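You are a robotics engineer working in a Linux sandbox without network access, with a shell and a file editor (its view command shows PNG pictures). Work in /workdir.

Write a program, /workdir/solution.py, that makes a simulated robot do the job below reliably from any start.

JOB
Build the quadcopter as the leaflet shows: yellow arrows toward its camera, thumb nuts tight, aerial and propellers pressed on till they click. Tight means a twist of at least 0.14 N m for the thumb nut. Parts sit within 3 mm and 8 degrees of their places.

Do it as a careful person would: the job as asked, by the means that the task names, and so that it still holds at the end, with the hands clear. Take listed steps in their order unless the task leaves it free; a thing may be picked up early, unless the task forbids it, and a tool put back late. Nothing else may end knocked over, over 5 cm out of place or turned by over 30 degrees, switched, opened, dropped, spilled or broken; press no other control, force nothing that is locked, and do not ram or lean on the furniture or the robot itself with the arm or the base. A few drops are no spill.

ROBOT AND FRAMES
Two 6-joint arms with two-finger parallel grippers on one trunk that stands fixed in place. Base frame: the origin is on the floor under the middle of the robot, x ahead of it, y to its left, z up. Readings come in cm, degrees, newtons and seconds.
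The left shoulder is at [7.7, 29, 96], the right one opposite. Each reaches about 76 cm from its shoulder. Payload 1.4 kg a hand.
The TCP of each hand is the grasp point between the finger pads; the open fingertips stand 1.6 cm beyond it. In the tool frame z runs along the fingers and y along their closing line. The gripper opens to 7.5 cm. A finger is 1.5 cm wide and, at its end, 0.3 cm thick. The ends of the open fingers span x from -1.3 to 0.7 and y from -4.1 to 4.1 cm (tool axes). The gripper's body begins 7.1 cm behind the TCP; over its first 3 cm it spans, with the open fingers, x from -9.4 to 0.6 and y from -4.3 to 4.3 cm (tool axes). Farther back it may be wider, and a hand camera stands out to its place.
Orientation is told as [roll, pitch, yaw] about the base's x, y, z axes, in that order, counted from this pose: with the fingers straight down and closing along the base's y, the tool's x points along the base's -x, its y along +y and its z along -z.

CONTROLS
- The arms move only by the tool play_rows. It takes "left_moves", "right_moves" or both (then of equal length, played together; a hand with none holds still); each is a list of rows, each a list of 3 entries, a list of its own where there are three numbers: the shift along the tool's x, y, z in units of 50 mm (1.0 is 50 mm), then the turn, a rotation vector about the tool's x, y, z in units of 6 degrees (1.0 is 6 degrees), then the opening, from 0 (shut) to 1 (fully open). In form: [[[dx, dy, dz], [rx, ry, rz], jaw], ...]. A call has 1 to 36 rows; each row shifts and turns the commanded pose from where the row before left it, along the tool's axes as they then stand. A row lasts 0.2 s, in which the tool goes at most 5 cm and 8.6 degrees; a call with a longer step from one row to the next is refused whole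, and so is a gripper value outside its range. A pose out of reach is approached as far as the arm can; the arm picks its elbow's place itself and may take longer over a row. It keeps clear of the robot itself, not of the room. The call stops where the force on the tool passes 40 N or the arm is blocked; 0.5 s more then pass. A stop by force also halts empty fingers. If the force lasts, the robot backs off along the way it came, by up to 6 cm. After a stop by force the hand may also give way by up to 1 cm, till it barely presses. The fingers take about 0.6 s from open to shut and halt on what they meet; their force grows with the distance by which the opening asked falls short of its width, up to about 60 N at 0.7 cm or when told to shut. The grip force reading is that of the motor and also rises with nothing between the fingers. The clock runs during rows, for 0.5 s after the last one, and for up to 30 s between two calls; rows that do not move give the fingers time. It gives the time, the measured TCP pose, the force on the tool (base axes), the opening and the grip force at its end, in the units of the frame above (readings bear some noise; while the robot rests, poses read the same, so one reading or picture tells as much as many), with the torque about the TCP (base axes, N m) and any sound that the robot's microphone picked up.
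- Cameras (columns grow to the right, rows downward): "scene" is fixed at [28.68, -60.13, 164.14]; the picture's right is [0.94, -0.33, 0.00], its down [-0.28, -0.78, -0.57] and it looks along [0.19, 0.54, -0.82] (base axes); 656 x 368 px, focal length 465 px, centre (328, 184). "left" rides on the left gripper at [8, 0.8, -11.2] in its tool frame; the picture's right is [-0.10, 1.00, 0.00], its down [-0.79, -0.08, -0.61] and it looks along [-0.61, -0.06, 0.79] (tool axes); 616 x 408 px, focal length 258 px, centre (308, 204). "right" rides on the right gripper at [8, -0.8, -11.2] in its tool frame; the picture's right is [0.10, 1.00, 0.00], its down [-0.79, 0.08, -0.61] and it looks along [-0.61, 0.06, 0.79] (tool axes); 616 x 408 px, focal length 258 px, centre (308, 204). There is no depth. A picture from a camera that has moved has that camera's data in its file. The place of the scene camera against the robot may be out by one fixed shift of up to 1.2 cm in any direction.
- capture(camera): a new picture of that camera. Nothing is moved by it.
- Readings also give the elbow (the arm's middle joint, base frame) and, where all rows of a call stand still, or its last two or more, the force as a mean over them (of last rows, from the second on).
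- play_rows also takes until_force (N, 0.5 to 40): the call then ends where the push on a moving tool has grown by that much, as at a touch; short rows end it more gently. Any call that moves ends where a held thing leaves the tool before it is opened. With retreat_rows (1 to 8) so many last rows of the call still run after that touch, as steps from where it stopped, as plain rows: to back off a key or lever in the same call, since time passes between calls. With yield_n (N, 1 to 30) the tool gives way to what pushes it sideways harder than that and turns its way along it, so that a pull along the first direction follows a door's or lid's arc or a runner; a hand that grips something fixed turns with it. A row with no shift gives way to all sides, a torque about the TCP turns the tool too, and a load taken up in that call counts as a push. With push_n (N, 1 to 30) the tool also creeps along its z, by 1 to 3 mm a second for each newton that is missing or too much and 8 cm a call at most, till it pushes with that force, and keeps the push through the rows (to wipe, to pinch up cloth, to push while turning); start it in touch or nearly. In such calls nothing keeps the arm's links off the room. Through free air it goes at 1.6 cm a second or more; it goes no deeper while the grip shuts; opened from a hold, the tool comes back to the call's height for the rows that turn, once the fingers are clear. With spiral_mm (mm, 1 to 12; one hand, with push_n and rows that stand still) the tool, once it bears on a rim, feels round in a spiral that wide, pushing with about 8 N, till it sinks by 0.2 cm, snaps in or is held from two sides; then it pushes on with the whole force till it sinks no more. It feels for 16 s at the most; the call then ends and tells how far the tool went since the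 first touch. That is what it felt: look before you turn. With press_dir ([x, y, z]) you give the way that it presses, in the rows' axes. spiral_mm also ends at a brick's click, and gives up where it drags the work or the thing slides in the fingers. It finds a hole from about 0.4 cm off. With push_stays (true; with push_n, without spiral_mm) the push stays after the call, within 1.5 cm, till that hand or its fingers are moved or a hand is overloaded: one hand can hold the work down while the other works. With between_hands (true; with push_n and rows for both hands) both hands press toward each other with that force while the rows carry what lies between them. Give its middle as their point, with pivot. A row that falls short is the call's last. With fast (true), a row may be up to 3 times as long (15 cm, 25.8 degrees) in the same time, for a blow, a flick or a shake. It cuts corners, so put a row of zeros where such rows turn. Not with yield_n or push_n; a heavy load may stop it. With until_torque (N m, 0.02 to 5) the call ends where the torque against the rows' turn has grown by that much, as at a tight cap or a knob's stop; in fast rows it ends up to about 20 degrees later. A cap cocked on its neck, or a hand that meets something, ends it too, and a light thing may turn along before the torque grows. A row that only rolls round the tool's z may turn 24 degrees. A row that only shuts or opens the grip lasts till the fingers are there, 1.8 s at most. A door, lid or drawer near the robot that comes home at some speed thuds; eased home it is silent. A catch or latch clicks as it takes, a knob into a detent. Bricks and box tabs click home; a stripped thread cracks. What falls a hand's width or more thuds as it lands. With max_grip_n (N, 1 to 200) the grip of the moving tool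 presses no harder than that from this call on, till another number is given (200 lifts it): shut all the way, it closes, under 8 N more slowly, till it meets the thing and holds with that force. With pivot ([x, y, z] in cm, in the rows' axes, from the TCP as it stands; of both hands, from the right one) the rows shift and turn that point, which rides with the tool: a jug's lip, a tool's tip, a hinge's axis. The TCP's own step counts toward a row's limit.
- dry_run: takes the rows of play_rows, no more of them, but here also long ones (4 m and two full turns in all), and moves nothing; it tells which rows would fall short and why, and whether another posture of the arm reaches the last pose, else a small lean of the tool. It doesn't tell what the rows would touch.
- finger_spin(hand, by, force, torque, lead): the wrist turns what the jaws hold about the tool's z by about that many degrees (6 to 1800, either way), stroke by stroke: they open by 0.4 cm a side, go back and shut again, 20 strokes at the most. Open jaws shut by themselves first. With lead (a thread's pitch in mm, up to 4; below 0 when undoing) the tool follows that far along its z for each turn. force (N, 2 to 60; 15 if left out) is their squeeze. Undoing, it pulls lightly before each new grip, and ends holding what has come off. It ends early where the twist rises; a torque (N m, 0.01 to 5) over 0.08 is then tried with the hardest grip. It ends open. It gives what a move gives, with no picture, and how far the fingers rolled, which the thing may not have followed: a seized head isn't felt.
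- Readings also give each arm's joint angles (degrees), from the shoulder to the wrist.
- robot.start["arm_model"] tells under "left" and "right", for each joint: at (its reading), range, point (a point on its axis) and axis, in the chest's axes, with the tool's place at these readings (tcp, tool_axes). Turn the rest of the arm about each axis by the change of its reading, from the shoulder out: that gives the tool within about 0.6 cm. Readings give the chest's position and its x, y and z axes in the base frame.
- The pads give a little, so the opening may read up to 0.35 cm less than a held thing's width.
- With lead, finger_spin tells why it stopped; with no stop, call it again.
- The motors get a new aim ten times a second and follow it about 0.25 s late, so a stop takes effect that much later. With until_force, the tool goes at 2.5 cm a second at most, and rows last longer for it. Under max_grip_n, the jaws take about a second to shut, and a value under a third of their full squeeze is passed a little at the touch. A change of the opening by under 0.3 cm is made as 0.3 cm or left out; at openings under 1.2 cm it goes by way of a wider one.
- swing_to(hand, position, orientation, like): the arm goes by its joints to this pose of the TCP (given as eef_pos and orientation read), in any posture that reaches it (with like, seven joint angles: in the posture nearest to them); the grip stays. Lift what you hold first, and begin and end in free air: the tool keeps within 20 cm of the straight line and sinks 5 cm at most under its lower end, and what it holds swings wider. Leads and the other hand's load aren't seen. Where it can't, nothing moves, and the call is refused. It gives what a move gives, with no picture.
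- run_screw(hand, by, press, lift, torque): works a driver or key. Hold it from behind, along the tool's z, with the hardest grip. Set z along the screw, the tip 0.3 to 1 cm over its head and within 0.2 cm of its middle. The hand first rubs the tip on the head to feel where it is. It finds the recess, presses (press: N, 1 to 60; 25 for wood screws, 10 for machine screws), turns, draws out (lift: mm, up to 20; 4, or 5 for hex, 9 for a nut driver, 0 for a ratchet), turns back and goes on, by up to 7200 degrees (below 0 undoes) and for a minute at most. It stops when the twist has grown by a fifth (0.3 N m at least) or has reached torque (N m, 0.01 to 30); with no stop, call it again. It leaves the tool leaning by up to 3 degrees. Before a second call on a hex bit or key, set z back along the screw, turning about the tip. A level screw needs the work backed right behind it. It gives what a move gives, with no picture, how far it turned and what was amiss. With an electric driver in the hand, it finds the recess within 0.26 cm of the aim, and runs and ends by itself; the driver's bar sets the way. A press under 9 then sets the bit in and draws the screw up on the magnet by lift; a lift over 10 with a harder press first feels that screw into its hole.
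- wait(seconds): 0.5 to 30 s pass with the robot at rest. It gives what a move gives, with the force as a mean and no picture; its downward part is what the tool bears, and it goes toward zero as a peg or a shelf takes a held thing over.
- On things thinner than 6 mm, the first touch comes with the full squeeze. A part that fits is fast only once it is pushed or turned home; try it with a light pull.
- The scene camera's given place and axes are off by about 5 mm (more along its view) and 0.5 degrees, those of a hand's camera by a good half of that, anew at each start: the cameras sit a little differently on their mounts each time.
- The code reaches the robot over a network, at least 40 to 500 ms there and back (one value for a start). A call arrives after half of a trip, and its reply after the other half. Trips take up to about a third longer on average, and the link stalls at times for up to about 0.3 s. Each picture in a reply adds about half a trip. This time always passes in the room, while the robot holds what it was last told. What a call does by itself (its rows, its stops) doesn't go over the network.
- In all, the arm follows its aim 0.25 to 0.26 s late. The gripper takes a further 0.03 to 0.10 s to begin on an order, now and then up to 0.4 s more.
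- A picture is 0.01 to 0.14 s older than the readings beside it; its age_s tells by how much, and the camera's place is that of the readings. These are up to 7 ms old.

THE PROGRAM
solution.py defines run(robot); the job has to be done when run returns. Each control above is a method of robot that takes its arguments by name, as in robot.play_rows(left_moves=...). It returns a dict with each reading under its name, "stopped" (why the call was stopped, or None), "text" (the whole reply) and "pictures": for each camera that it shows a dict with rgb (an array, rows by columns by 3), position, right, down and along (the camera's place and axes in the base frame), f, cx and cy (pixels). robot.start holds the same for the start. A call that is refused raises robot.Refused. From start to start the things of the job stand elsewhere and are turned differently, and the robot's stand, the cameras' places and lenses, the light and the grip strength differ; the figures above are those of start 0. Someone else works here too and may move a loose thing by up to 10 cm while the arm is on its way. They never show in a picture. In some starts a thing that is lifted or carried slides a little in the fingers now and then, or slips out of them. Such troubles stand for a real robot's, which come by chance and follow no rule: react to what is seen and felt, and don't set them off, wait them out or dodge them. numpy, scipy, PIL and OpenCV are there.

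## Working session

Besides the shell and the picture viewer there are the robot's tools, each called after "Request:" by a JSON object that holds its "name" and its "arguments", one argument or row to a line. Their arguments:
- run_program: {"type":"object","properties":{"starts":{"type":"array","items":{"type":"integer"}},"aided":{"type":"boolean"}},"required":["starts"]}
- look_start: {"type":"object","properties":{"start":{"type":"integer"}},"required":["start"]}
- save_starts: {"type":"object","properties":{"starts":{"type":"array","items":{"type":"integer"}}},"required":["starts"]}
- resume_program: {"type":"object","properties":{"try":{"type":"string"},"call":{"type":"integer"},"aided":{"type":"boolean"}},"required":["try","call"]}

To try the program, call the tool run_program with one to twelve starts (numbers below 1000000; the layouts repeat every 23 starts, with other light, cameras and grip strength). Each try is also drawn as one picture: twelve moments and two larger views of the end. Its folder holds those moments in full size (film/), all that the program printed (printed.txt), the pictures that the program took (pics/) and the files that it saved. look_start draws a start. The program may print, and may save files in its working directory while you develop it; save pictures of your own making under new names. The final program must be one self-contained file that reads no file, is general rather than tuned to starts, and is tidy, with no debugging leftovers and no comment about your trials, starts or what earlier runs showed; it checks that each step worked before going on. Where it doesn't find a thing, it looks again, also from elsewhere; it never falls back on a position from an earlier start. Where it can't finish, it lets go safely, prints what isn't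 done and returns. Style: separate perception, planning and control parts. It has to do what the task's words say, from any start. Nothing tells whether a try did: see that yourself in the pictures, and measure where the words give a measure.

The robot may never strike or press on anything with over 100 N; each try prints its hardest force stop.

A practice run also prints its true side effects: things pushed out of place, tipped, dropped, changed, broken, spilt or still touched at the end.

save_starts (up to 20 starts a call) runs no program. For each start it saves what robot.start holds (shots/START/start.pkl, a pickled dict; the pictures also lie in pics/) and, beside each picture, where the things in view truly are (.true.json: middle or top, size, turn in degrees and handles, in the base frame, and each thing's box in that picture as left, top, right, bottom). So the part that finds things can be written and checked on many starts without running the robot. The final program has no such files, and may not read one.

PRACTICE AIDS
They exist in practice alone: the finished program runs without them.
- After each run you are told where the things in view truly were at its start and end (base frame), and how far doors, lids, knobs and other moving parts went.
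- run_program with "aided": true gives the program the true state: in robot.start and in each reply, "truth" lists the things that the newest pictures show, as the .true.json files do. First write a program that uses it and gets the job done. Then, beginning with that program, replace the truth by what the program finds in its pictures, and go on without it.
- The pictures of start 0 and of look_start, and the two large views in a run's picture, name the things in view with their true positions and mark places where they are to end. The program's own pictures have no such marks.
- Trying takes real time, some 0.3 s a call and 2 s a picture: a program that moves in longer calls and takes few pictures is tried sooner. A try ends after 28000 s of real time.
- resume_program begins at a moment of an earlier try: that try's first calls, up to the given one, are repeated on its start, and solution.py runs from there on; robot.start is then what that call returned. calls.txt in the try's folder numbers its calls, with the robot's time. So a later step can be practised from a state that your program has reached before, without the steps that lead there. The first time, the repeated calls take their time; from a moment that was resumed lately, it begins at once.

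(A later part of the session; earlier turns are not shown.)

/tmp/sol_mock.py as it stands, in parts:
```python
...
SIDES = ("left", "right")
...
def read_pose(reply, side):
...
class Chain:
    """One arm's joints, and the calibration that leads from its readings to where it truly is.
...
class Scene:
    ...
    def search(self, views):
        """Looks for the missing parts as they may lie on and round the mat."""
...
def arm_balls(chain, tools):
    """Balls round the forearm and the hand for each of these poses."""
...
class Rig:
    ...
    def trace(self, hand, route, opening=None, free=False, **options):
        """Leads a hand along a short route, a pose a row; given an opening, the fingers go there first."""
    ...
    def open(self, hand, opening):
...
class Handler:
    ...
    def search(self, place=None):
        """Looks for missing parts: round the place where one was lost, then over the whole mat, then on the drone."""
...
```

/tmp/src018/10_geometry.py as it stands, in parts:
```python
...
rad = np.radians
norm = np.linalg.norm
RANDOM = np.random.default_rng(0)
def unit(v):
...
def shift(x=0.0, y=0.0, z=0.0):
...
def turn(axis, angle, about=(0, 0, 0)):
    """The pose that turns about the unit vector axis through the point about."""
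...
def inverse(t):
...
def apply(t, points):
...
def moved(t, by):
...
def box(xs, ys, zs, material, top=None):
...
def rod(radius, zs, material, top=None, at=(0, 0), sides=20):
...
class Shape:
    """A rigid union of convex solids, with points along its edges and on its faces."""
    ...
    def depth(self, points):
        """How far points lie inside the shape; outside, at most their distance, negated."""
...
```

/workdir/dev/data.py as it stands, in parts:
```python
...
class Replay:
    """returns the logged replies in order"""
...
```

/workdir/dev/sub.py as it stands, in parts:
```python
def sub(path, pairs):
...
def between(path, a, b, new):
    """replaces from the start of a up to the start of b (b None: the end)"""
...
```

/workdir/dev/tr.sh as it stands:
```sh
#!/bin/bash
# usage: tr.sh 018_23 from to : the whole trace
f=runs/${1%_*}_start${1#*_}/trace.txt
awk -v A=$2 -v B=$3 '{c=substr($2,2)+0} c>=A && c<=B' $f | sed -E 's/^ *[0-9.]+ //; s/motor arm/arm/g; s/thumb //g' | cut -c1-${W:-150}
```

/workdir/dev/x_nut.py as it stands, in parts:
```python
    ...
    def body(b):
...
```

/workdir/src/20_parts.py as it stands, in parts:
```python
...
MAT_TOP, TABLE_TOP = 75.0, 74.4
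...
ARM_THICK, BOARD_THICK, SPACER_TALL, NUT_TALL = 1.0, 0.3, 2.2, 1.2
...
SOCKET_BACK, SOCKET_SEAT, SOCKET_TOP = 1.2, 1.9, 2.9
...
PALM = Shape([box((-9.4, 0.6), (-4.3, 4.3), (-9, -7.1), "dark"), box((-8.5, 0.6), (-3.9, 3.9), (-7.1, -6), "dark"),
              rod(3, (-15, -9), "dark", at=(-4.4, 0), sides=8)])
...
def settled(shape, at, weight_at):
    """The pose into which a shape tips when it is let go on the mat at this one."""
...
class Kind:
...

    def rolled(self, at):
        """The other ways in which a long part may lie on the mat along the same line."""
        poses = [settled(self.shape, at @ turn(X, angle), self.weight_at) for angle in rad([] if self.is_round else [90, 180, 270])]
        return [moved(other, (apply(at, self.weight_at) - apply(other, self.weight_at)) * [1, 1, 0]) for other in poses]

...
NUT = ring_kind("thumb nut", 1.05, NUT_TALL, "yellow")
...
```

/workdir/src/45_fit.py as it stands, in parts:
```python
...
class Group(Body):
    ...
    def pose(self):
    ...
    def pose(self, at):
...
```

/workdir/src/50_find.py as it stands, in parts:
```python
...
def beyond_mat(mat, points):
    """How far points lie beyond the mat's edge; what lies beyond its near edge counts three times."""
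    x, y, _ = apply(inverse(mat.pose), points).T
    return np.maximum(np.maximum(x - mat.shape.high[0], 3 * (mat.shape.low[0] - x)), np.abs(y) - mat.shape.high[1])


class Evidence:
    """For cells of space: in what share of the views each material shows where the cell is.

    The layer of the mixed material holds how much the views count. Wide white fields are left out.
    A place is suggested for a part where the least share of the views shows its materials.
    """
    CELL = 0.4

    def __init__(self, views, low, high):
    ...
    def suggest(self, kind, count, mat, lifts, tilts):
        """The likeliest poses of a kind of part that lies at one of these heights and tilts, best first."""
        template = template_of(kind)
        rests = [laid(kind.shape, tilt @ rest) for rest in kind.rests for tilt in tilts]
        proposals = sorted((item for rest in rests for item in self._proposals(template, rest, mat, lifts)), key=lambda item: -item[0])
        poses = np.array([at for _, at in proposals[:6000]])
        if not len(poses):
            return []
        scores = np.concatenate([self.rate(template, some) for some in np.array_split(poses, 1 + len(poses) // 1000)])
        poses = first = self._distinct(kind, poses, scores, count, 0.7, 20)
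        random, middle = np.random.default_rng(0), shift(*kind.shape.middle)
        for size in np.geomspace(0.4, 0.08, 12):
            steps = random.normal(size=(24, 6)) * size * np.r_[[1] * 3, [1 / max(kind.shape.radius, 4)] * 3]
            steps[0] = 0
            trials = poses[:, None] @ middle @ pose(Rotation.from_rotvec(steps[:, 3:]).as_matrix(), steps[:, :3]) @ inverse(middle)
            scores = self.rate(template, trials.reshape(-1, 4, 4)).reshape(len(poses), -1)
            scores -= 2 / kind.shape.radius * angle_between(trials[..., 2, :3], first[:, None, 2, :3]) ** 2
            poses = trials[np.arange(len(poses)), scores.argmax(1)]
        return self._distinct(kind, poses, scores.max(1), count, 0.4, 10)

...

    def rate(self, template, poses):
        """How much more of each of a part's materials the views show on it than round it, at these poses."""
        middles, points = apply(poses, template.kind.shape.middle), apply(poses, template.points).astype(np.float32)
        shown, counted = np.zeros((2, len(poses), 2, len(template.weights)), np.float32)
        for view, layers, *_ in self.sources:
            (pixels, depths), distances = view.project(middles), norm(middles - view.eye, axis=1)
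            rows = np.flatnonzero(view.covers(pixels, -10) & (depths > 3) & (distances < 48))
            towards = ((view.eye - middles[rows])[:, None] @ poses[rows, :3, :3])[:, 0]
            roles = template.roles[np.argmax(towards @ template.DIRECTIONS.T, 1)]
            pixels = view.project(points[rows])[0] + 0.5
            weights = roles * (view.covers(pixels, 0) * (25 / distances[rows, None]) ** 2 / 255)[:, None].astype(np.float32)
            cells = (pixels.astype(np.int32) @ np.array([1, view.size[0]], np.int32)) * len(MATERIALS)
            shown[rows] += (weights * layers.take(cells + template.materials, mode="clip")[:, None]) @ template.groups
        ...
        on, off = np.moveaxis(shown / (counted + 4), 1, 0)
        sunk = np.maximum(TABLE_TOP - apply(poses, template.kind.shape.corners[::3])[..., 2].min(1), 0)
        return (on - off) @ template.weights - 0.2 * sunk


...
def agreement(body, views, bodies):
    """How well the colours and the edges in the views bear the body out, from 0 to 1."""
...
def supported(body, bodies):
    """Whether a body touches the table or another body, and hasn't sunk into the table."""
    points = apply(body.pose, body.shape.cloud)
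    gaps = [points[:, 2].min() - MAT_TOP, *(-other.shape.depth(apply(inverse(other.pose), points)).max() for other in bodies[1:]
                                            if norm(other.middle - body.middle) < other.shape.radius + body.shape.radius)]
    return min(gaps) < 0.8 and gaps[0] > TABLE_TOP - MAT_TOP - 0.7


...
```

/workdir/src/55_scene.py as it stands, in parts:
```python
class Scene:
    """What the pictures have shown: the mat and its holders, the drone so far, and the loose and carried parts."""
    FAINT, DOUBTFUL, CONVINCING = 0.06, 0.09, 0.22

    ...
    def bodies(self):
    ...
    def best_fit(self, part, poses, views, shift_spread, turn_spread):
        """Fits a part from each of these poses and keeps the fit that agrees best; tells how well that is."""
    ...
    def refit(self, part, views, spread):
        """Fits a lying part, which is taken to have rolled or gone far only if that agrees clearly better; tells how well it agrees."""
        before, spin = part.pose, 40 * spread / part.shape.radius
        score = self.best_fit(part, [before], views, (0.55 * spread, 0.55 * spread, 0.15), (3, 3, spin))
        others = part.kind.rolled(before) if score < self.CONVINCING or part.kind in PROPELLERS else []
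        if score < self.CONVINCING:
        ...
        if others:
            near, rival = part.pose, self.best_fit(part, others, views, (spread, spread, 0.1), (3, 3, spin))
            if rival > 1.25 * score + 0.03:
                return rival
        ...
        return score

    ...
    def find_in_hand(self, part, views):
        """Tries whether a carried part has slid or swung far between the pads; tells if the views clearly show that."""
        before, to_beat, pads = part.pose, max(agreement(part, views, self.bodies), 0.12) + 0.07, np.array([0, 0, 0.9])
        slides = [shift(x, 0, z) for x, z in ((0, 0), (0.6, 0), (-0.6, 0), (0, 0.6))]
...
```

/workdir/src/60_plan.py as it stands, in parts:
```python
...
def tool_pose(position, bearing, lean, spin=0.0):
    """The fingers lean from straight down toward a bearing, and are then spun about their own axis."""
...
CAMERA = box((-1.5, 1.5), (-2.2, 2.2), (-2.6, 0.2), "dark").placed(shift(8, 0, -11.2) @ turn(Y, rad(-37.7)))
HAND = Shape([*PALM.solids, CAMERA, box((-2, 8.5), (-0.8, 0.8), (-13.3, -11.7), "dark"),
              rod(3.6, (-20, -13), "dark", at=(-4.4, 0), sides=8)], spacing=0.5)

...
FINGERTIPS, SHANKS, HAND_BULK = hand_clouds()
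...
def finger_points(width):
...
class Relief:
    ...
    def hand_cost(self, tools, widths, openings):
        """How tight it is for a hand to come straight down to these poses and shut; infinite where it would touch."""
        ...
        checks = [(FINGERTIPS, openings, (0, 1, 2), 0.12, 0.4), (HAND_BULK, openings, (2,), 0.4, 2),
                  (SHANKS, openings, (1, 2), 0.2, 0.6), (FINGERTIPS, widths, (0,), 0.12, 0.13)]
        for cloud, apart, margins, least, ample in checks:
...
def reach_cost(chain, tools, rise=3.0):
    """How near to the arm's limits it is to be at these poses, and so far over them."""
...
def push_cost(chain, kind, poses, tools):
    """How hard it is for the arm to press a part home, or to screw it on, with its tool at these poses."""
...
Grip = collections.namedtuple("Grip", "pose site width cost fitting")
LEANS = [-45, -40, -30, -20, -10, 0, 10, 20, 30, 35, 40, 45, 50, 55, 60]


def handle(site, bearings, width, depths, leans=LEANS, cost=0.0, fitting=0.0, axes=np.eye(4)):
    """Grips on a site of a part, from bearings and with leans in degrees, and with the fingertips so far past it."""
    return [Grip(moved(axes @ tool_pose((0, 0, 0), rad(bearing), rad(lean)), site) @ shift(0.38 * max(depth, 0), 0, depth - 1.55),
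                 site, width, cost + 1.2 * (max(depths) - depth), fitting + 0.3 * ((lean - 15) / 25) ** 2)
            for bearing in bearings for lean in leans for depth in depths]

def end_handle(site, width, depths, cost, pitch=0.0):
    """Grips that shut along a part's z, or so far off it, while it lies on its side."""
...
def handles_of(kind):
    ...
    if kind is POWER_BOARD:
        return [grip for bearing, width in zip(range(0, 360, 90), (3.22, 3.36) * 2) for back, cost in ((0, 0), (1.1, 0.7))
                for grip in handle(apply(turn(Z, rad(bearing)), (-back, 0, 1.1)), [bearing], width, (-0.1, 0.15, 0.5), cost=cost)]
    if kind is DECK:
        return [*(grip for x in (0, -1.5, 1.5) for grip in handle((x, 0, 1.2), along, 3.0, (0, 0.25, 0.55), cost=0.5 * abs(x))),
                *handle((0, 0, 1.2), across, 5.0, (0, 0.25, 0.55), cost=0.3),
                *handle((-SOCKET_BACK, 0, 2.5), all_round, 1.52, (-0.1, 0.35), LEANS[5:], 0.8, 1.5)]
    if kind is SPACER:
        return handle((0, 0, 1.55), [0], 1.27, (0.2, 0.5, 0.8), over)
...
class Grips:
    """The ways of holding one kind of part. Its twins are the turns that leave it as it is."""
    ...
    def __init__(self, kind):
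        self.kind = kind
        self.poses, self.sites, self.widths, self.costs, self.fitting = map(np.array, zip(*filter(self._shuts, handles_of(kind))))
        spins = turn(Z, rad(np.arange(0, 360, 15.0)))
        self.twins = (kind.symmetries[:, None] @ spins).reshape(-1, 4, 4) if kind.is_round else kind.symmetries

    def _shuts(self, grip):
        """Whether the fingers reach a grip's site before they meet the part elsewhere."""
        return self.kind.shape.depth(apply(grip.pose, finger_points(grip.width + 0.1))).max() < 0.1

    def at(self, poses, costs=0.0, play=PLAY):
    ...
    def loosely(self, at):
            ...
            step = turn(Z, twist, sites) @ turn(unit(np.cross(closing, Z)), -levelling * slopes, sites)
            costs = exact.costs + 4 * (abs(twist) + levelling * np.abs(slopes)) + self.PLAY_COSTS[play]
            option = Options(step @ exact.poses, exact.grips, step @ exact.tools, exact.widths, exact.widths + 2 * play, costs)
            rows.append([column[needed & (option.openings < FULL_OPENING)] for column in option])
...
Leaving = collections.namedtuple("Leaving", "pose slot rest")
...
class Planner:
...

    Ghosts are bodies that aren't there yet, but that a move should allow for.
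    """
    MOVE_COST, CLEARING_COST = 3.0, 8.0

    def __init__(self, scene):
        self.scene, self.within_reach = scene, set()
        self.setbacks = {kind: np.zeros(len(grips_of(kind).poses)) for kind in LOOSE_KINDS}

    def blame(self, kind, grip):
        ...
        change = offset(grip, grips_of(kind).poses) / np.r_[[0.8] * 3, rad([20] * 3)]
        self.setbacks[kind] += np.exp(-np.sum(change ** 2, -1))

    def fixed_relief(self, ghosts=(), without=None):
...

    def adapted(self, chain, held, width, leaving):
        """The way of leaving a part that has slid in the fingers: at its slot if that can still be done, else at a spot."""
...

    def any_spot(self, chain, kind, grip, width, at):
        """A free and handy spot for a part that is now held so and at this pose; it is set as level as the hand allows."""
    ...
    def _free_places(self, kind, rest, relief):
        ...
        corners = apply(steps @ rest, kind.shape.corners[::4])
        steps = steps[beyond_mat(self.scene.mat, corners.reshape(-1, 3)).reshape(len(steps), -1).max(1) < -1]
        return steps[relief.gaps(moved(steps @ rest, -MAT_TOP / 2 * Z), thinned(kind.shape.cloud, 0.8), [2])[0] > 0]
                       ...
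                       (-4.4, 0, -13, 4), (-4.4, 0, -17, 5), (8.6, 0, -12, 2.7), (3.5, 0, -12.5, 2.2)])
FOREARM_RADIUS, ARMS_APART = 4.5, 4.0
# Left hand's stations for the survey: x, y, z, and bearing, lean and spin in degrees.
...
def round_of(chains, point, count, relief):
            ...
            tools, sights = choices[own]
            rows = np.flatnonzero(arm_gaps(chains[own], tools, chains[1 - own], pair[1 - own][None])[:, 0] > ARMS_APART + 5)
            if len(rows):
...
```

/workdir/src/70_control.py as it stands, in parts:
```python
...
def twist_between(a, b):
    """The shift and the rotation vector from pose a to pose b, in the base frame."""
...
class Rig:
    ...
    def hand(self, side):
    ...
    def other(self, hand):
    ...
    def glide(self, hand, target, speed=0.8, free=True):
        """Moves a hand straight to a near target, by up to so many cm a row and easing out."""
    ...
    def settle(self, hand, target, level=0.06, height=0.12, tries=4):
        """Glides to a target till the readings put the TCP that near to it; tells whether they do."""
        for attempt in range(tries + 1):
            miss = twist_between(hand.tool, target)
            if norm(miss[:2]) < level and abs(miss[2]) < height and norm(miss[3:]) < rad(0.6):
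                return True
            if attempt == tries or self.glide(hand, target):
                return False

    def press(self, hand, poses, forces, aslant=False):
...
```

```bash
cd /workdir; W=190 dev/tr.sh 022_65 50 66; grep -n "failures" src/*.py | cut -c1-150; sed -n 1,60p src/45_fit.py
```

```text
#50 glide [-1.2 -1.3 -8.3 -0.1 1. -0.4] miss [ 0.8 0. 0.1 0. 0.1 -0.1] F [-7.5 6.1 -1.2] 
#52 measure [0.36] [-0.1 0. 0.1 -0.2 -0. 0. ] fix [ 0.3 0.1 0.4 0. 0.1 -0.1] [-0. -0.7 0.5 0.3 0.1 0.1]
#53 glide [-0.1 1.4 -1.7 0.1 0.1 0.1] miss [ 0.7 -1. 0.8 0.1 -0.3 -0.1] F [-0.1 0.3 -0.5] 
#54 glide [-0.7 1. -0.8 -0.1 0.3 0.1] miss [-2.3 1.8 -0.8 0.3 0.1 0.2] F [-6.9 5.3 -0.7] 
#55 press 5 3 part [ -3.5 -1.2 -11.1 -0.3 1.2 -0.2] F [-3.3 3.9 -0.5] 
#55 engaged True
#56 !! left hand out of reach, approached as far as the arm can: row 3 (row 3: the arm would meet the other arm; short by 0.5 cm and 0.0 degrees)
#56 !! REGAIN left [ 3.8 0.5 39.4 0.3 -1.4 -0.2]
#57 press 12 2 part [-1.2 -1. 30. -0. 0.2 -0.2] F [ 3.7 -2.6 0.1] 
#59 measure [0.33] [-0. -0.1 -0.1 0.3 0.1 0.2] fix [ 2. 0. 1.4 0.1 0. -0.4] [-0.5 -1.1 0.5 0.2 0.1 0. ]
#60 !! left hand out of reach, approached as far as the arm can: row 4 (row 4: the arm would meet the other arm; short by 0.8 cm and 3.0 degrees)
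#60 !! REGAIN left [ 4.2 0.9 6.4 0.7 -3.5 2.5]
#61 press 21 2 part [ 0.6 0.6 4.6 -0. -2.4 2.5] F [ 0.9 -0.9 -1.3] 
#62 !! left hand out of reach, approached as far as the arm can: row 3 (row 3: the arm would meet the other arm; short by 0.4 cm and 0.0 degrees)
#62 !! REGAIN left [ 8.6 1.6 39.9 0.6 -2.8 0. ]
#63 press 12 3 part [ 0.7 -0. 26.6 0.1 -0.3 0. ] F [ 1. -1.1 -0.9] 
#65 measure [0.33] [-0.1 0.2 -0.1 -0.3 0.2 0.1] fix [ 1.2 -0.4 0.8 0.1 -0. -0. ] [ 0.1 -0.9 -0.3 0.2 0.1 0.1]
#66 !! left hand out of reach, approached as far as the arm can: row 1 (row 1: the arm would meet the other arm; short by 0.5 cm and 0.0 degrees)
#66 !! REGAIN left [ 6.5 3.6 11. 1.2 -2.1 -0.1]
src/45_fit.py:9:        self.shape, self.pose, self.carrier, self.kind, self.failures = shape, at, carrier, kind, 0
src/60_plan.py:426:            costs += fixed.sight_cost(found.tools) + part.failures * RANDOM.uniform(0, 2, len(costs))
src/80_job.py:97:        if norm(miss[:3]) < min(0.3 + 0.1 * part.failures, 0.6):
src/80_job.py:100:            part.failures += 1
src/80_job.py:104:            if part.failures % 2:
src/80_job.py:121:            part.failures += 1
src/80_job.py:130:            part.failures += 1
src/80_job.py:131:            if part.failures > 2:
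src/80_job.py:138:            part.failures += 1


# ======================================================================= perception: fitting shapes

class Body:
    """A shape in the scene. Its pose is in the base frame, or in the tool's if a hand carries it."""

    def __init__(self, shape, at, carrier=None, kind=None):
        self.shape, self.pose, self.carrier, self.kind, self.failures = shape, at, carrier, kind, 0

    @property
    def middle(self):
        return apply(self.pose, self.shape.middle)

    def belief(self, shift_spread, turn_spread, mean=None):
        """That the body is about at this pose, or where it is: at its middle, or at the TCP if it is carried.

        The spreads are in cm and degrees, for all or for each of the axes in which the pose is given.
        """
        mean = self.pose if mean is None else mean
        rates = adjoint(mean if self.carrier else moved(mean, -apply(mean, self.shape.middle)))
        information = np.diag(np.r_[np.ones(3) * shift_spread, np.ones(3) * rad(turn_spread)] ** -2.0)
        return mean, rates.T @ information @ rates

    @property
    def members(self):
        return [self]

    def seen_at(self, view):
        return view.stances[self.carrier].tool @ self.pose if self.carrier else self.pose


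class Group(Body):
    """Bodies that move as one. Its pose is that of the first."""

    def __init__(self, bodies):
        self.bodies, self.shape, self.carrier = list(bodies), bodies[0].shape, None
        self.places = [np.eye(4)] + [inverse(self.pose) @ body.pose for body in bodies[1:]]

    @property
    def members(self):
        return self.bodies

    @property
    def pose(self):
        return self.bodies[0].pose

    @pose.setter
    def pose(self, at):
        for body, place in zip(self.bodies, self.places):
            body.pose = at @ place


def hand_bodies(stance):
    fingers = [Body(shape, shift(y=side * stance.width / 2), stance.side) for shape, side in zip(FINGERS, (1, -1))]
    return fingers + [Body(PALM, np.eye(4), stance.side)]


class Stage:
    """The bodies that one view may show, the hands among them, for casting its rays."""
```

```bash
cd /workdir; cat dev/env.py dev/data.py | head -90; cat /tmp/rel.py; cat dev/mock.py
```

```text
import glob,pickle,sys,os,time
os.environ['OPENBLAS_NUM_THREADS']='1'
for _f in sorted(glob.glob('/workdir/src/*.py')): exec(compile(open(_f).read(),_f,'exec'))
np.set_printoptions(linewidth=200,suppress=True,precision=2)
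sys.path.insert(0,'/workdir/dev')
from mont import mont
def mkstance(chain,d,pic=None):
    k=chain.side
    return Stance(chain,lens_pose(pic)@inverse(chain.mount) if pic is not None else read_pose(d,k),read_joints(d,k),d[k+'_width'])
def mkview(ch,side,pic,d,other=None):
    st={k:mkstance(ch[k],d if k==side or other is None else other,pic if k==side else None) for k in SIDES if k==side or other is not None or k+'_eef_pos' in d}
    v=View(pic,side,st);set_mat(v);return v
def set_mat(v):
    g=np.stack(np.meshgrid(np.arange(38,70,1.),np.arange(-35,38,1.),[75.]),-1).reshape(-1,3)
    uv,z=v.project(g);ok=v.covers(uv)&(z>1);uv=uv[ok].astype(int);uv=uv[v.clear_of_hand()[uv[:,1],uv[:,0]]>0]
    if len(uv)>50: v.mat_colour=np.median(v.rgb[uv[:,1],uv[:,0]],0).astype(np.float32)
def load_views(s,extra=True):
    st,out=pickle.load(open(f'/workdir/runs/005_start{s}/cal.pkl','rb'))
    ch={k:Chain(st,k) for k in SIDES};cal=pickle.load(open(f'/workdir/runs/005_start{s}/calib.pkl','rb'))
    for k in SIDES: ch[k].calibration=np.r_[cal[k],np.zeros(6)]
    V=[mkview(ch,o['side'],o['pic'],o['d']) for o in out]
    if s==0 and extra:
        last=None
        for d in pickle.load(open('/workdir/runs/004_start0/log.pkl','rb'))[2:]:
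            if 'clock' in d: last=d
            else:
                for k,p in d['pictures'].items(): V.append(mkview(ch,k,p,last))
        for o in pickle.load(open('/workdir/runs/006_start0/x.pkl','rb'))[1]: V.append(mkview(ch,o['side'],o['pic'],o['d']))
    return st,ch,V
def section(view,o,a,b,ra,rb,k=50,gamma=0.7):
    """warp picture on the plane o+s*a+t*b"""
    s=np.arange(ra[0],ra[1],1/k);t=np.arange(rb[1],rb[0],-1/k)
    P=np.asarray(o)+s[None,:,None]*a+t[:,None,None]*b;uv,_=view.project(P)
    im=cv2.remap(view.rgb[...,::-1].copy(),uv[...,0].astype(np.float32),uv[...,1].astype(np.float32),cv2.INTER_CUBIC)
    im=(255*(im/255.)**gamma).astype(np.uint8)
    for x in range(math.ceil(ra[0]),math.ceil(ra[1])):
        for y in range(math.ceil(rb[0]),math.ceil(rb[1])):
            cv2.drawMarker(im,(int((x-ra[0])*k),int((rb[1]-y)*k)),(255,0,255) if x and y else (0,255,0),cv2.MARKER_CROSS,5)
    return im
def best_views(V,p,d,n=1,w=1.0):
    sc=[]
    for i,v in enumerate(V):
        uv,z=v.project(np.asarray(p,float));r=v.eye-p
        ok=v.covers(uv,35) and z>0 and (uv[1]<125 or abs(uv[0]-308)>200 or (abs(uv[0]-308)>130 and uv[1]<170))
        sc.append(-1e9 if not ok else -np.log(z)-w*2*angle_between(r,d))
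    return [V[i] for i in np.argsort(sc)[::-1][:n]]
def overlay(view,bodies,show,size=460,gamma=0.75,pad=1.05,draw=True,box=None):
    """zoomed crop round show[0] with the outlines of show"""
    stage=Stage(view,bodies);show=[b for b in show] or stage.fingers
    uv,_=view.project(apply(show[0].seen_at(view),show[0].shape.corners))
    c=(uv.min(0)+uv.max(0))/2;h=min(np.ptp(uv,axis=0).max()/2*pad+3,300)
    if box is not None: c,h=np.array(box[:2],float),box[2]
    k=size/2/h;M=np.array([[k,0,size/2-k*c[0]],[0,k,size/2-k*c[1]]])
    im=cv2.warpAffine(view.rgb[...,::-1].copy(),M,(size,size),flags=cv2.INTER_CUBIC);im=(255*(im/255.)**gamma).astype(np.uint8)
    for b in show if draw else []:
        o=Outline(stage,b,2)
        if not len(o.rows): continue
        _,g,t=o.misses(0.8)
        for p,n,tt in zip(o.pixels@M[:,:2].T+M[:,2],o.across,t):
            d=np.array([-n[1],n[0]])*min(k*.5,3);cv2.line(im,tuple(((p-d)*16).astype(int)),tuple(((p+d)*16).astype(int)),(0,255,0) if tt>.4 else (255,0,255),1,cv2.LINE_AA,4)
    return im
class Replay:
    """returns the logged replies in order"""
    class Refused(Exception): pass
    def __init__(s,folder):
        s.folder=folder;s.L=pickle.load(open(f'{folder}/log.pkl','rb'));s.i=0;s.files={}
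        for k in SIDES:
            fs=sorted(glob.glob(f'{folder}/pics/*_{k}.png'),key=lambda f:int(os.path.basename(f).split('_')[0]))
            calls=[i for i,(n,kw,d) in enumerate(s.L) if k in d.get('pictures',{})]
            s.files.update({(i,k):f for i,f in zip(calls[::-1],fs[::-1])})
        s.start=s.load(0)
    def load(s,i):
        d=dict(s.L[i][2]);d['pictures']={k:dict(p) for k,p in d.get('pictures',{}).items()}
        for k,p in d['pictures'].items():
            if (i,k) in s.files: p['rgb']=np.ascontiguousarray(cv2.imread(s.files[i,k])[...,::-1])
        return d
    def __getattr__(s,name):
        if name.startswith('_'): raise AttributeError(name)
        def call(**kw):
            s.i+=1
            assert s.L[s.i][0]==name,(s.i,name,s.L[s.i][0])
            return s.load(s.i)
        return call
def survey_views(folder):
    r=Replay(folder);rig=Rig(r);V=[]
    for k in range(12):
        d=r.play_rows()
        for h in rig.hands: h.take(d)
        V+=rig.look(*rig.hands)
    return r,{h.side:h.chain for h in rig.hands},V
exec(open('/workdir/dev/env.py').read());exec(open('/workdir/dev/data.py').read())
import re
KIND={k.name:k for k in LOOSE_KINDS+[BASE]}
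def scene_at(P,start):
    unpack=lambda B:[Body(KIND[n].shape,p,c,KIND[n]) for n,p,c in B]
    sc=Scene.__new__(Scene)
    sc.mat,sc.holders=Body(MAT_SHAPE,P["mat"]),[Body(s,p) for (s,_),p in zip(HOLDERS,P["holders"])]
    sc.built,sc.loose,sc.carried,sc.mat_colours=unpack(P["built"]),unpack(P["loose"]),unpack(P["carried"]),P["colours"]
    sc.bare=grid(np.arange(-16,17.0),np.arange(-41,42.0),[0]).reshape(-1,3)
    return sc
def views_at(r,P,calls):
    ch={k:Chain(r.start,k) for k in SIDES}
    for k,v in zip(SIDES,P['hands']): ch[k].calibration=v[0]
    V=[];st=None;last=None
    for c in calls:
        j=max(i for i in range(c) if 'clock' in r.L[i][2] and r.L[i][0]!='capture')
        if j!=last:
            d=r.L[j][2];st={k:Stance(ch[k],read_pose(d,k),read_joints(d,k),d[k+'_width'],np.eye(4)) for k in SIDES};last=j
        (side,pic),=r.load(c)['pictures'].items()
        V.append(View(pic,side,st))
    return ch,V
if __name__=='__main__':
  for f in sys.argv[1:]:
    r=Replay(f);PP=pickle.load(open(f+'/points.pkl','rb'))
    for m in re.findall(r'#(\d+) INSPECTED (\d)',open(f+'/trace.txt').read())[::2]:
        c=int(m[0]);calls=[i for i in range(c-7,c+1) if r.L[i][0]=='capture'][-4:]
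        if len(calls)<4 or r.L[c][0]!='capture': continue
        P=PP[max(k for k in PP if k<calls[0])];sc=scene_at(P,r.start);ch,V=views_at(r,P,calls);sc.chains=list(ch.values());sc.balance(V)
        out=[]
        for bodies,marks in (([sc.mat,*sc.holders,*sc.loose],1+len(sc.holders)),(sc.built,5)):
            for push in (np.zeros(3),np.array([0.7,-0.8,0])):
                g=Group(bodies[:marks]);true=g.pose;g.pose=before=moved(true,push)
                a0=np.mean([agreement(b,V,sc.bodies) for b in g.bodies])
                Fit(V,sc.bodies,Unknowns({g:g.belief((1.5,1.5,0.2),(2,2,5))},[],[])).run(22,14,8,4)
                a1=np.mean([agreement(b,V,sc.bodies) for b in g.bodies])
                out.append('%4.1fmm %.1fd %.2f>%.2f'%(10*norm((g.pose-true)[:3,3]),np.degrees(norm(rotvec(inverse(true)@g.pose))),a0,a1));g.pose=true
        print(f[-2:],m,' | '.join(out),flush=True)
# a kinematic stand-in: the survey is replayed from the log, later pictures are blank
exec(open('/workdir/dev/env.py').read());exec(open('/workdir/dev/data.py').read())
for f in ('rec','keys','trace'): exec(open(f'/workdir/dev/{f}.py').read())
class Mock:
    class Refused(Exception): pass
    def __init__(s,n):
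        s.start=pickle.load(open(f'/workdir/shots/{n}/start.pkl','rb'));s.ch={k:Chain(s.start,k) for k in SIDES}
        s.T={k:read_pose(s.start,k) for k in SIDES};s.w={k:7.5 for k in SIDES};s.clock=0;s.grip=1;s.n=0;s.worst=[]
    def play_rows(s,**kw):
        d={'stopped':'torque' if 'until_torque' in kw and s.n%5>2 else None,'text':'','heard':'snap'};s.n=s.n+1 if 'until_torque' in kw else s.n if s.n<19 else 0
        for k in SIDES:
            rows=kw.get(k+'_moves',[])
            for r in rows:
                assert norm(r[0])<=1.0001*(1+2*("fast" in kw)) and norm(r[1])*6<=8.6*(1+2*("fast" in kw)) and 0<=r[2]<=1,r
                s.T[k]=s.T[k]@nudge(np.r_[np.array(r[0])*5,np.array(r[1])*rad(6)]);s.w[k]=r[2]*7.5 if r[2] else s.grip
                room=s.ch[k].room(s.T[k])
                if room<-0.5: s.worst.append((k,round(s.clock),round(float(room),1)))
            n=len(rows) if rows else locals().get('n',0)
            j=np.degrees(s.ch[k].joints_for(s.T[k]))
            d.update({k+'_eef_pos':s.T[k][:3,3].tolist(),k+'_orientation':Rotation.from_matrix(s.T[k][:3,:3]@FINGERS_DOWN).as_euler('xyz',degrees=True).tolist(),
                k+'_joint angles':np.insert(j,2,0).tolist(),k+'_width':s.w[k],k+'_ft_force':[0,0,0],k+'_moment':[0,0,0.3*(s.n>16)],k+'_gripper_force':0})
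        s.clock+=0.2*n+0.7;d['clock']=s.clock;return d
    def swing_to(s,**kw): return s.play_rows()
    def capture(s,camera):
        s.clock+=.25;p=dict(s.start['pictures'][camera]);p['rgb']=np.full_like(p['rgb'],150);return {'pictures':{camera:p}}
def mocked(n):
    m=Mock(n);b=_B[0]=Builder(Recorder(m));ch,V,sc=load_scene(n);sc.carried=[];sc.mat_colours={}
    for h in b.rig.hands: h.chain.calibration=ch[h.side].calibration;h.stance.refresh()
    sc.chains=[h.chain for h in b.rig.hands]
    sc.built[0].pose=shift(*sc.built[0].pose[:3,3])@turn(Z,heading(sc.built[0].pose[:3,0]))
    b.scene=sc;b.planner=Planner(sc);b.steps=leaflet_steps(sc.built[0])
    return m,b
agreement=lambda *a:0.5
_take=Handler.take
def _mock_take(s,h,mv):
    s.rig.robot._r.grip=mv.width-.1;return _take(s,h,mv)
Builder.take=_mock_take
def _holds(s,at):
    if s.part: s.part.pose=s.goal
    return s.part is not None
Slot.holds=_holds
Hand.learn=lambda *a:None
Hand.FRICTION=Hand.FRICTION*1e-3
_K=[1.0]
Chain.lead=(lambda f: lambda *a,**k: _K[0]*f(*a,**k))(Chain.lead)
def _stiff(f):
    def g(*a):
        _K[0]=1e-3
        try: return f(*a)
        finally: _K[0]=1.0
    return g
Fitter.lower=_stiff(Fitter.lower)
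Fitter.holds_fast=(lambda f: lambda *a: f(*a) or True)(Fitter.holds_fast)
Seat.aside_of=lambda s,at:0
```

```bash
cd /workdir; cat > /tmp/g65.py <<'E'
exec(open('/workdir/dev/env.py').read());exec(open('/workdir/dev/data.py').read())
f=glob.glob('/workdir/runs/022_*65')[0];r=Replay(f)
ch={k:Chain(r.start,k) for k in SIDES}
for c in (49,55,57,61,63):
    d=r.L[c][2]
    if 'left_eef_pos' not in d: continue
    T={k:read_pose(d,k) for k in SIDES}
    (a,ra),(b,rb)=[arm_balls(ch[k],T[k][None]) for k in SIDES]
    D=cdist(a[0],b[0])-ra[:,None]-rb
    i,j=np.unravel_index(D.argmin(),D.shape)
    print(c,'gap %.1f'%D.min(),i,j,[(k,d[k+'_eef_pos'],d[k+'_orientation'],d[k+'_elbow']) for k in SIDES])
E
python3 /tmp/g65.py; grep -l "other arm" runs/02*/trace.txt runs/01[5-9]*/trace.txt
```

```text
55 gap 4.4 4 1 [('left', [49.73, 6.41, 81.91], [-1.8, 9.8, -134.7], [25.3, 15.61, 110.4]), ('right', [56.32, -8.73, 88.1], [19.6, -38.2, 27.9], [25.8, -24.4, 114.81])]
57 gap 4.4 4 1 [('left', [49.94, 6.4, 81.46], [-1.3, 10.7, -134.6], [25.42, 15.51, 110.31]), ('right', [56.32, -8.73, 88.1], [19.6, -38.2, 27.9], [25.8, -24.4, 114.81])]
61 gap 4.2 4 1 [('left', [50.08, 6.3, 81.81], [1.1, 12.4, -131.6], [25.0, 15.5, 110.81]), ('right', [56.32, -8.73, 88.11], [19.6, -38.2, 27.9], [25.8, -24.4, 114.81])]
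63 gap 4.4 4 1 [('left', [50.02, 6.34, 81.16], [-0.6, 11.1, -134.4], [25.29, 15.61, 110.49]), ('right', [56.32, -8.73, 88.12], [19.6, -38.2, 27.9], [25.8, -24.4, 114.81])]
runs/022_start65/trace.txt
runs/017_start3/trace.txt
runs/018_start23/trace.txt
```

```bash
cd /workdir; cp -r src hist/src_022; cat > /tmp/e1.py <<'E'
exec(open('/workdir/dev/sub.py').read())
sub('src/45_fit.py',[("self.shape, self.pose, self.carrier, self.kind, self.failures = shape, at, carrier, kind, 0","self.shape, self.pose, self.carrier, self.kind = shape, at, carrier, kind")])
sub('src/20_parts.py',[('''        """The other ways in which a long part may lie on the mat along the same line."""
        poses = [settled(self.shape, at @ turn(X, angle), self.weight_at) for angle in rad([] if self.is_round else [90, 180, 270])]
''','''        """The other ways in which a part may lie on the mat at the same place."""
        rolls = turn(Z, rad([0, 45, 90, 135])) @ turn(X, np.pi / 2) if self.is_round else turn(X, rad([90, 180, 270]))
        poses = [settled(self.shape, at @ roll, self.weight_at) for roll in rolls]
''')])
sub('src/50_find.py',[('''class Evidence:''','''def over_ground(mat, points):
    """How high points lie over the mat, or over the table beside it."""
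    return points[..., 2] - np.where(beyond_mat(mat, points) < 0, MAT_TOP, TABLE_TOP)


class Evidence:'''),
('''    x, y, _ = apply(inverse(mat.pose), points).T
''','''    x, y, _ = np.moveaxis(apply(inverse(mat.pose), points), -1, 0)
'''),
("self.rate(template, some) for","self.rate(template, some, mat) for"),
("self.rate(template, trials.reshape(-1, 4, 4))","self.rate(template, trials.reshape(-1, 4, 4), mat)"),
("def rate(self, template, poses):","def rate(self, template, poses, mat):"),
("sunk = np.maximum(TABLE_TOP - apply(poses, template.kind.shape.corners[::3])[..., 2].min(1), 0)","sunk = np.maximum(-0.2 - over_ground(mat, apply(poses, template.kind.shape.corners[::3])).min(1), 0)"),
('''    """Whether a body touches the table or another body, and hasn't sunk into the table."""''','''    """Whether a body touches the ground or another body, and hasn't sunk into the ground. The first body is the mat."""'''),
('''    gaps = [points[:, 2].min() - MAT_TOP, *(-other.shape.depth(apply(inverse(other.pose), points)).max() for other in bodies[1:]
                                            if norm(other.middle - body.middle) < other.shape.radius + body.shape.radius)]
    return min(gaps) < 0.8 and gaps[0] > TABLE_TOP - MAT_TOP - 0.7
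''','''    near = [other for other in bodies[1:] if norm(other.middle - body.middle) < other.shape.radius + body.shape.radius]
    gaps = [over_ground(bodies[0], points).min(), *(-other.shape.depth(apply(inverse(other.pose), points)).max() for other in near)]
    return min(gaps) < 0.6 and gaps[0] > -0.55
''')])
sub('src/55_scene.py',[
('''        before, spin = part.pose, 40 * spread / part.shape.radius
        score = self.best_fit(part, [before], views, (0.55 * spread, 0.55 * spread, 0.15), (3, 3, spin))
''','''        before, turns = part.pose, part.kind.lying_spread(40 * spread)
        score = self.best_fit(part, [before], views, (0.55 * spread, 0.55 * spread, 0.15), turns)
'''),
("(spread, spread, 0.1), (3, 3, spin))","(spread, spread, 0.1), turns)"),
("if rival > 1.25 * score + 0.03:","if rival > max(1.25 * score + 0.03, self.LIKELY):"),
("FAINT, DOUBTFUL, CONVINCING = 0.06, 0.09, 0.22","FAINT, DOUBTFUL, LIKELY, CONVINCING = 0.06, 0.09, 0.18, 0.22"),
("max(agreement(part, views, self.bodies), 0.12) + 0.07,","max(agreement(part, views, self.bodies) + 0.07, self.CONVINCING),"),
])
sub('src/20_parts.py',[('''    def rolled(self, at):''','''    def lying_spread(self, spin):
        """How unsure the turns of a lying part are, in degrees, if that of a part of 1 cm radius about the upright is this."""
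        return np.array([8, 8, spin]) / np.maximum(self.shape.radius, [2.7, 2.7, 0])

    def rolled(self, at):''')])
sub('src/60_plan.py',[
('''HAND = Shape([*PALM.solids, CAMERA, box((-2, 8.5), (-0.8, 0.8), (-13.3, -11.7), "dark"),
              rod(3.6, (-20, -13), "dark", at=(-4.4, 0), sides=8)], spacing=0.5)''',
'''HAND = Shape([*PALM.solids, CAMERA, box((-2, 8.5), (-0.8, 0.8), (-13.3, -11.7), "dark"),
              box((-9.4, -5), (-4.3, 4.3), (-7.1, -5.3), "dark"), rod(3.6, (-20, -13), "dark", at=(-4.4, 0), sides=8)], spacing=0.5)'''),
("(SHANKS, openings, (1, 2), 0.2, 0.6)","(SHANKS, openings, (1, 2), 0.35, 0.8)"),
("LEANS = [-45, -40, -30, -20, -10, 0,","LEANS = [-40, -35, -30, -20, -10, 0,"),
('''def end_handle(''','''def board_handle(foot, bearings, width, gaps, leans=LEANS, cost=0.0, fitting=0.0):
    """Grips on something that stands on a board, with the lowest edge of the fingertips so far over its foot."""
    grips = []
    for bearing, lean, gap in itertools.product(bearings, leans, gaps):
        edge = np.clip(lean / 40, -1, 1)
        tool = tool_pose(foot + (gap + 0.6 * (1 - abs(edge)) * abs(np.sin(rad(lean)))) * Z, rad(bearing), rad(lean))
        grips.append(Grip(tool @ shift(-0.6 * edge, 0, -1.55), foot + 0.8 * Z, width, cost + 5 * (gap - gaps[0]), fitting + lean_cost(lean)))
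    return grips


def end_handle('''),
('''def handle(site,''','''def lean_cost(degrees):
    return 0.3 * ((degrees - 15) / 25) ** 2


def handle(site,'''),
("fitting + 0.3 * ((lean - 15) / 25) ** 2)","fitting + lean_cost(lean))"),
('''        return [grip for bearing, width in zip(range(0, 360, 90), (3.22, 3.36) * 2) for back, cost in ((0, 0), (1.1, 0.7))
                for grip in handle(apply(turn(Z, rad(bearing)), (-back, 0, 1.1)), [bearing], width, (-0.1, 0.15, 0.5), cost=cost)]
''','''        return [grip for bearing, width in zip(range(0, 360, 90), (3.22, 3.36) * 2) for back, cost in ((0, 0), (0.6, 0.5), (1, 2))
                for grip in board_handle(apply(turn(Z, rad(bearing)), (-back, 0, BOARD_THICK)), [bearing], width, (0.25, 0.5), cost=cost)]
'''),
('''        return [*(grip for x in (0, -1.5, 1.5) for grip in handle((x, 0, 1.2), along, 3.0, (0, 0.25, 0.55), cost=0.5 * abs(x))),
                *handle((0, 0, 1.2), across, 5.0, (0, 0.25, 0.55), cost=0.3),
                *handle((-SOCKET_BACK, 0, 2.5), all_round, 1.52, (-0.1, 0.35), LEANS[5:], 0.8, 1.5)]
''','''        return [*(grip for x in (0, -1.2, 1.2) for grip in board_handle((x, 0, BOARD_THICK), along, 3.0, (0.25, 0.5), cost=0.6 * abs(x))),
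                *board_handle((0, 0, BOARD_THICK), across, 5.0, (0.25, 0.5), cost=0.4),
                *board_handle((-SOCKET_BACK, 0, 1.74), range(0, 360, 15), 1.52, [0.25], LEANS[5:], 2, 1.5)]
'''),
('''        self.poses, self.sites, self.widths, self.costs, self.fitting = map(np.array, zip(*filter(self._shuts, handles_of(kind))))
''','''        grips = [grip for grip in handles_of(kind) if self._shuts(grip, 0)]
        self.poses, self.sites, self.widths, self.costs, self.fitting = map(np.array, zip(*grips))
        self.costs += [2.0 * (not self._shuts(grip, 0.3)) for grip in grips]
'''),
('''    def _shuts(self, grip):
        """Whether the fingers reach a grip's site before they meet the part elsewhere."""
        return self.kind.shape.depth(apply(grip.pose, finger_points(grip.width + 0.1))).max() < 0.1
''','''    def _shuts(self, grip, miss):
        """Whether the fingers reach a grip's site before they meet the part elsewhere, even if they miss it by so much."""
        misses = miss * unit(np.cross(grip.pose[:3, 1], Z + 1e-3 * grip.pose[:3, 2])) * np.array([1, -1])[:, None]
        return self.kind.shape.depth(apply(moved(grip.pose, misses), finger_points(grip.width + 0.1)).reshape(-1, 3)).max() < 0.1
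'''),
('''            costs = exact.costs + 4 * (abs(twist) + levelling * np.abs(slopes)) + self.PLAY_COSTS[play]
''','''            costs = exact.costs + abs(twist) * (np.maximum(2.5 * exact.widths, 4) + 2 * exact.costs) + 4 * levelling * np.abs(slopes) + self.PLAY_COSTS[play]
'''),
('''        self.scene, self.within_reach = scene, set()
''','''        self.scene, self.within_reach, self.failures = scene, set(), collections.Counter()
'''),
('''    Ghosts are bodies that aren't there yet, but that a move should allow for.
''','''    Ghosts are bodies that aren't there yet, but that a move should allow for.
    The failures count for each kind of part how often running a hand has come back without one.
'''),
("self.setbacks[kind] += np.exp(-np.sum(change ** 2, -1))","self.setbacks[kind] += 2.5 * np.exp(-np.sum(change ** 2, -1))"),
("part.failures * RANDOM.uniform(0, 2, len(costs))","min(self.failures[kind], 4) * RANDOM.uniform(0, 1, len(costs))"),
("FOREARM_RADIUS, ARMS_APART = 4.5, 4.0","FOREARM_RADIUS, ARMS_APART = 4.5, 5.2"),
("[:, 0] > ARMS_APART + 5)","[:, 0] > ARMS_APART + 4)"),
("beyond_mat(self.scene.mat, corners.reshape(-1, 3)).reshape(len(steps), -1).max(1)","beyond_mat(self.scene.mat, corners).max(1)"),
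])
between('src/60_plan.py','    def adapted(self, chain','    def any_spot(','''    def refitting(self, chain, held, width, leaving):
        """The way in which a part that has slid in the fingers can still be left at its slot, or None."""
        kind, slot = held.kind, leaving.slot
        spins = rad(np.arange(-180, 180, 7.5) if kind.is_round or kind in PROPELLERS else np.zeros(1))
        poses, widths = leaving.pose @ turn(Z, spins), np.full(len(spins), width)
        tools = poses @ inverse(held.pose)
        costs = self.fixed_relief(self.scene.loose).hand_cost(moved(tools, (slot.left_at + 0.15) * Z), widths, widths + 2 * Grips.LEAST_PLAY)
        costs += reach_cost(chain, tools, slot.entry + 0.5) + push_cost(chain, kind, poses, tools) + 2 * np.abs(spins)
        return Leaving(poses[costs.argmin()], slot, None) if costs.min() < (14 if kind is NUT else 8) else None

''')
sub('src/70_control.py',[('''        """Glides to a target till the readings put the TCP that near to it; tells whether they do."""
        for attempt in range(tries + 1):
            miss = twist_between(hand.tool, target)
            if norm(miss[:2]) < level and abs(miss[2]) < height and norm(miss[3:]) < rad(0.6):
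                return True
            if attempt == tries or self.glide(hand, target):
                return False
''','''        """Glides to a target till the readings put the TCP that near to it, or show that something holds it off."""
        before = np.inf
        for _ in range(tries):
            miss = twist_between(hand.tool, target)
            there = norm(miss[:2]) < level and abs(miss[2]) < height and norm(miss[3:]) < rad(0.6)
            if there or norm(miss[:3]) > max(0.45, 0.75 * before) or self.glide(hand, target):
                return
            before = norm(miss[:3])
''')])
E
python3 /tmp/e1.py; cat dev/sub.py; grep -n "settle(" src/*.py | cut -c1-140; sed -n 1,110p src/10_geometry.py
```

```text
def sub(path, pairs):
    path='/workdir/'+path;s=open(path).read()
    for a,b in pairs:
        assert s.count(a)==1,(path,a,s.count(a))
        s=s.replace(a,b)
    open(path,'w').write(s)
def between(path, a, b, new):
    """replaces from the start of a up to the start of b (b None: the end)"""
    path='/workdir/'+path;s=open(path).read();assert s.count(a)==1,(a,s.count(a));i=s.index(a);j=s.index(b,i) if b else len(s)
    open(path,'w').write(s[:i]+new+s[j:])
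src/70_control.py:181:    def settle(self, hand, target, level=0.06, height=0.12, tries=4):
src/80_job.py:93:        rig.settle(hand, approach(beside, 1.4), 0.25 * (move.taking.opening - move.width), 0.5, 2)
src/80_job.py:95:        rig.settle(hand, part.pose @ grasp, 0.12, 0.13, 3)
src/80_job.py:189:        self.rig.settle(hand, moved(tool, 0.05 * Z), 0.25, 0.12, 2)
src/80_job.py:264:                rig.settle(hand, moved(mouth, 0.25 * Z) @ inverse(hand.held.pose), 0.07, 0.15, 2)
src/80_job.py:352:        rig.settle(hand, moved(tools[-1], (height + 1.2) * Z), 0.12, 0.3, 2)
src/80_job.py:353:        rig.settle(hand, moved(tools[-1], height * Z), 0.15, 0.2, 3)
"""Builds the quadcopter of the leaflet with two arms and their hand cameras.

Lengths are in cm and angles in radians unless a name says otherwise. A pose is a 4 x 4 matrix in
the robot's base frame.
"""
import collections
import contextlib
import functools
import itertools
import math

import cv2
import numpy as np
from scipy import ndimage
from scipy.spatial import ConvexHull
from scipy.spatial.distance import cdist
from scipy.spatial.transform import Rotation

# ======================================================================================== geometry

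X, Y, Z = np.eye(3)
rad = np.radians
norm = np.linalg.norm
RANDOM = np.random.default_rng(0)


def unit(v):
    return v / np.maximum(norm(v, axis=-1, keepdims=True), 1e-9)


def wrap(angle):
    return (angle + np.pi) % (2 * np.pi) - np.pi


def skew(v):
    s = np.zeros(np.shape(v)[:-1] + (3, 3))
    s[..., 0, 1], s[..., 0, 2], s[..., 1, 2] = -v[..., 2], v[..., 1], -v[..., 0]
    return s - np.swapaxes(s, -1, -2)


def pose(rotation=np.eye(3), position=(0, 0, 0)):
    rotation, position = np.asarray(rotation, float), np.asarray(position, float)
    t = np.zeros(np.broadcast_shapes(rotation.shape[:-2], position.shape[:-1]) + (4, 4))
    t[..., :3, :3], t[..., :3, 3], t[..., 3, 3] = rotation, position, 1
    return t


def shift(x=0.0, y=0.0, z=0.0):
    return pose(position=np.stack(np.broadcast_arrays(x, y, z), -1))


def turn(axis, angle, about=(0, 0, 0)):
    """The pose that turns about the unit vector axis through the point about."""
    k, a = skew(np.asarray(axis, float)), np.asarray(angle, float)[..., None, None]
    r = np.eye(3) + np.sin(a) * k + (1 - np.cos(a)) * (k @ k)
    about = np.asarray(about, float)
    return pose(r, about - (r @ about[..., None])[..., 0])


def inverse(t):
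    r = np.swapaxes(t[..., :3, :3], -1, -2)
    return pose(r, -(r @ t[..., :3, 3:])[..., 0])


def apply(t, points):
    points = np.asarray(points, float)
    if points.ndim == 1:
        return t[..., :3, :3] @ points + t[..., :3, 3]
    return points @ np.swapaxes(t[..., :3, :3], -1, -2) + t[..., None, :3, 3]


def rotvec(r):
    return Rotation.from_matrix(r[..., :3, :3]).as_rotvec()


def nudge(step):
    """The pose of a shift step[:3] and a rotation vector step[3:]."""
    return pose(Rotation.from_rotvec(step[3:]).as_matrix(), step[:3])


def offset(a, b):
    """The step for which a @ nudge(step) is b."""
    d = inverse(a) @ b
    return np.concatenate([d[..., :3, 3], rotvec(d)], -1)


def adjoint(t):
    """Maps a small step in the axes of pose t to the same motion in the base frame."""
    r = t[:3, :3]
    return np.block([[r, skew(t[:3, 3]) @ r], [np.zeros((3, 3)), r]])


def moved(t, by):
    return pose(position=by) @ t


def heading(v):
    return np.arctan2(v[..., 1], v[..., 0])


def angle_between(a, b):
    return np.arccos(np.clip(np.sum(unit(a) * unit(b), -1), -1, 1))


def tipped(at, down, share=1.0):
    """This pose, turned by this share of the shortest way to where its own direction down points down."""
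    down = at[:3, :3] @ down
    return turn(unit(np.cross(down, -Z) + 1e-9 * X), share * angle_between(down, -Z)) @ at
```

```bash
cd /workdir; cat > /tmp/fs.py <<'E'
import glob,re,collections
D=collections.defaultdict(list)
for f in sorted(glob.glob('/workdir/runs/022_*/trace.txt')):
    cur=None
    for l in open(f):
        m=re.search(r'MOVE (.*?) (left|right) \S+ L(-?\d+)',l)
        if m: cur=[m[1],int(m[3]),None]
        m=re.search(r'refit .*? (\d\.\d\d) ',l)
        if m and cur and cur[2] is None: cur[2]=float(m[1])
        m=re.search(r'taken (True|False)',l)
        if m and cur:
            if cur[2] is not None: D[cur[0],m[1]].append((cur[2],cur[1]))
            cur=None
for k in sorted(D):
    v=sorted(D[k]);print(k,len(v),' '.join('%.2f(%d)'%x for x in v if x[0]<0.25))
E
python3 /tmp/fs.py
```

```text
('aerial', 'False') 6 0.00(-62) 0.06(53) 0.13(48) 0.22(66)
('aerial', 'True') 14 0.13(59) 0.16(44) 0.22(-55)
('blue motor arm', 'False') 6 0.18(40)
('blue motor arm', 'True') 39 0.21(39)
('controller deck', 'False') 11 0.11(55) 0.12(50) 0.12(54) 0.14(50) 0.14(51) 0.16(52) 0.19(53) 0.20(56) 0.21(47) 0.24(44)
('controller deck', 'True') 16 0.15(47) 0.15(50) 0.21(40) 0.23(35) 0.23(39)
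('green propeller', 'False') 10 
('green propeller', 'True') 30 0.20(60)
('orange motor arm', 'False') 6 0.03(17) 0.03(36) 0.13(7)
('orange motor arm', 'True') 39 0.18(46) 0.21(40) 0.22(41) 0.22(46) 0.23(42) 0.24(54)
('power board', 'False') 6 0.00(45) 0.12(14)
('power board', 'True') 27 0.20(50) 0.23(50) 0.24(47)
('spacer', 'False') 2 0.00(19) 0.00(30)
('spacer', 'True') 41 
('thumb nut', 'False') 4 0.08(28) 0.14(-7) 0.23(9)
('thumb nut', 'True') 33 0.13(66) 0.15(34) 0.20(45) 0.23(41)
('white propeller', 'False') 13 0.00(-10) 0.00(36) 0.06(55) 0.12(53) 0.14(54) 0.16(42) 0.18(47)
('white propeller', 'True') 22 0.10(52) 0.12(44) 0.17(53) 0.18(43)
```

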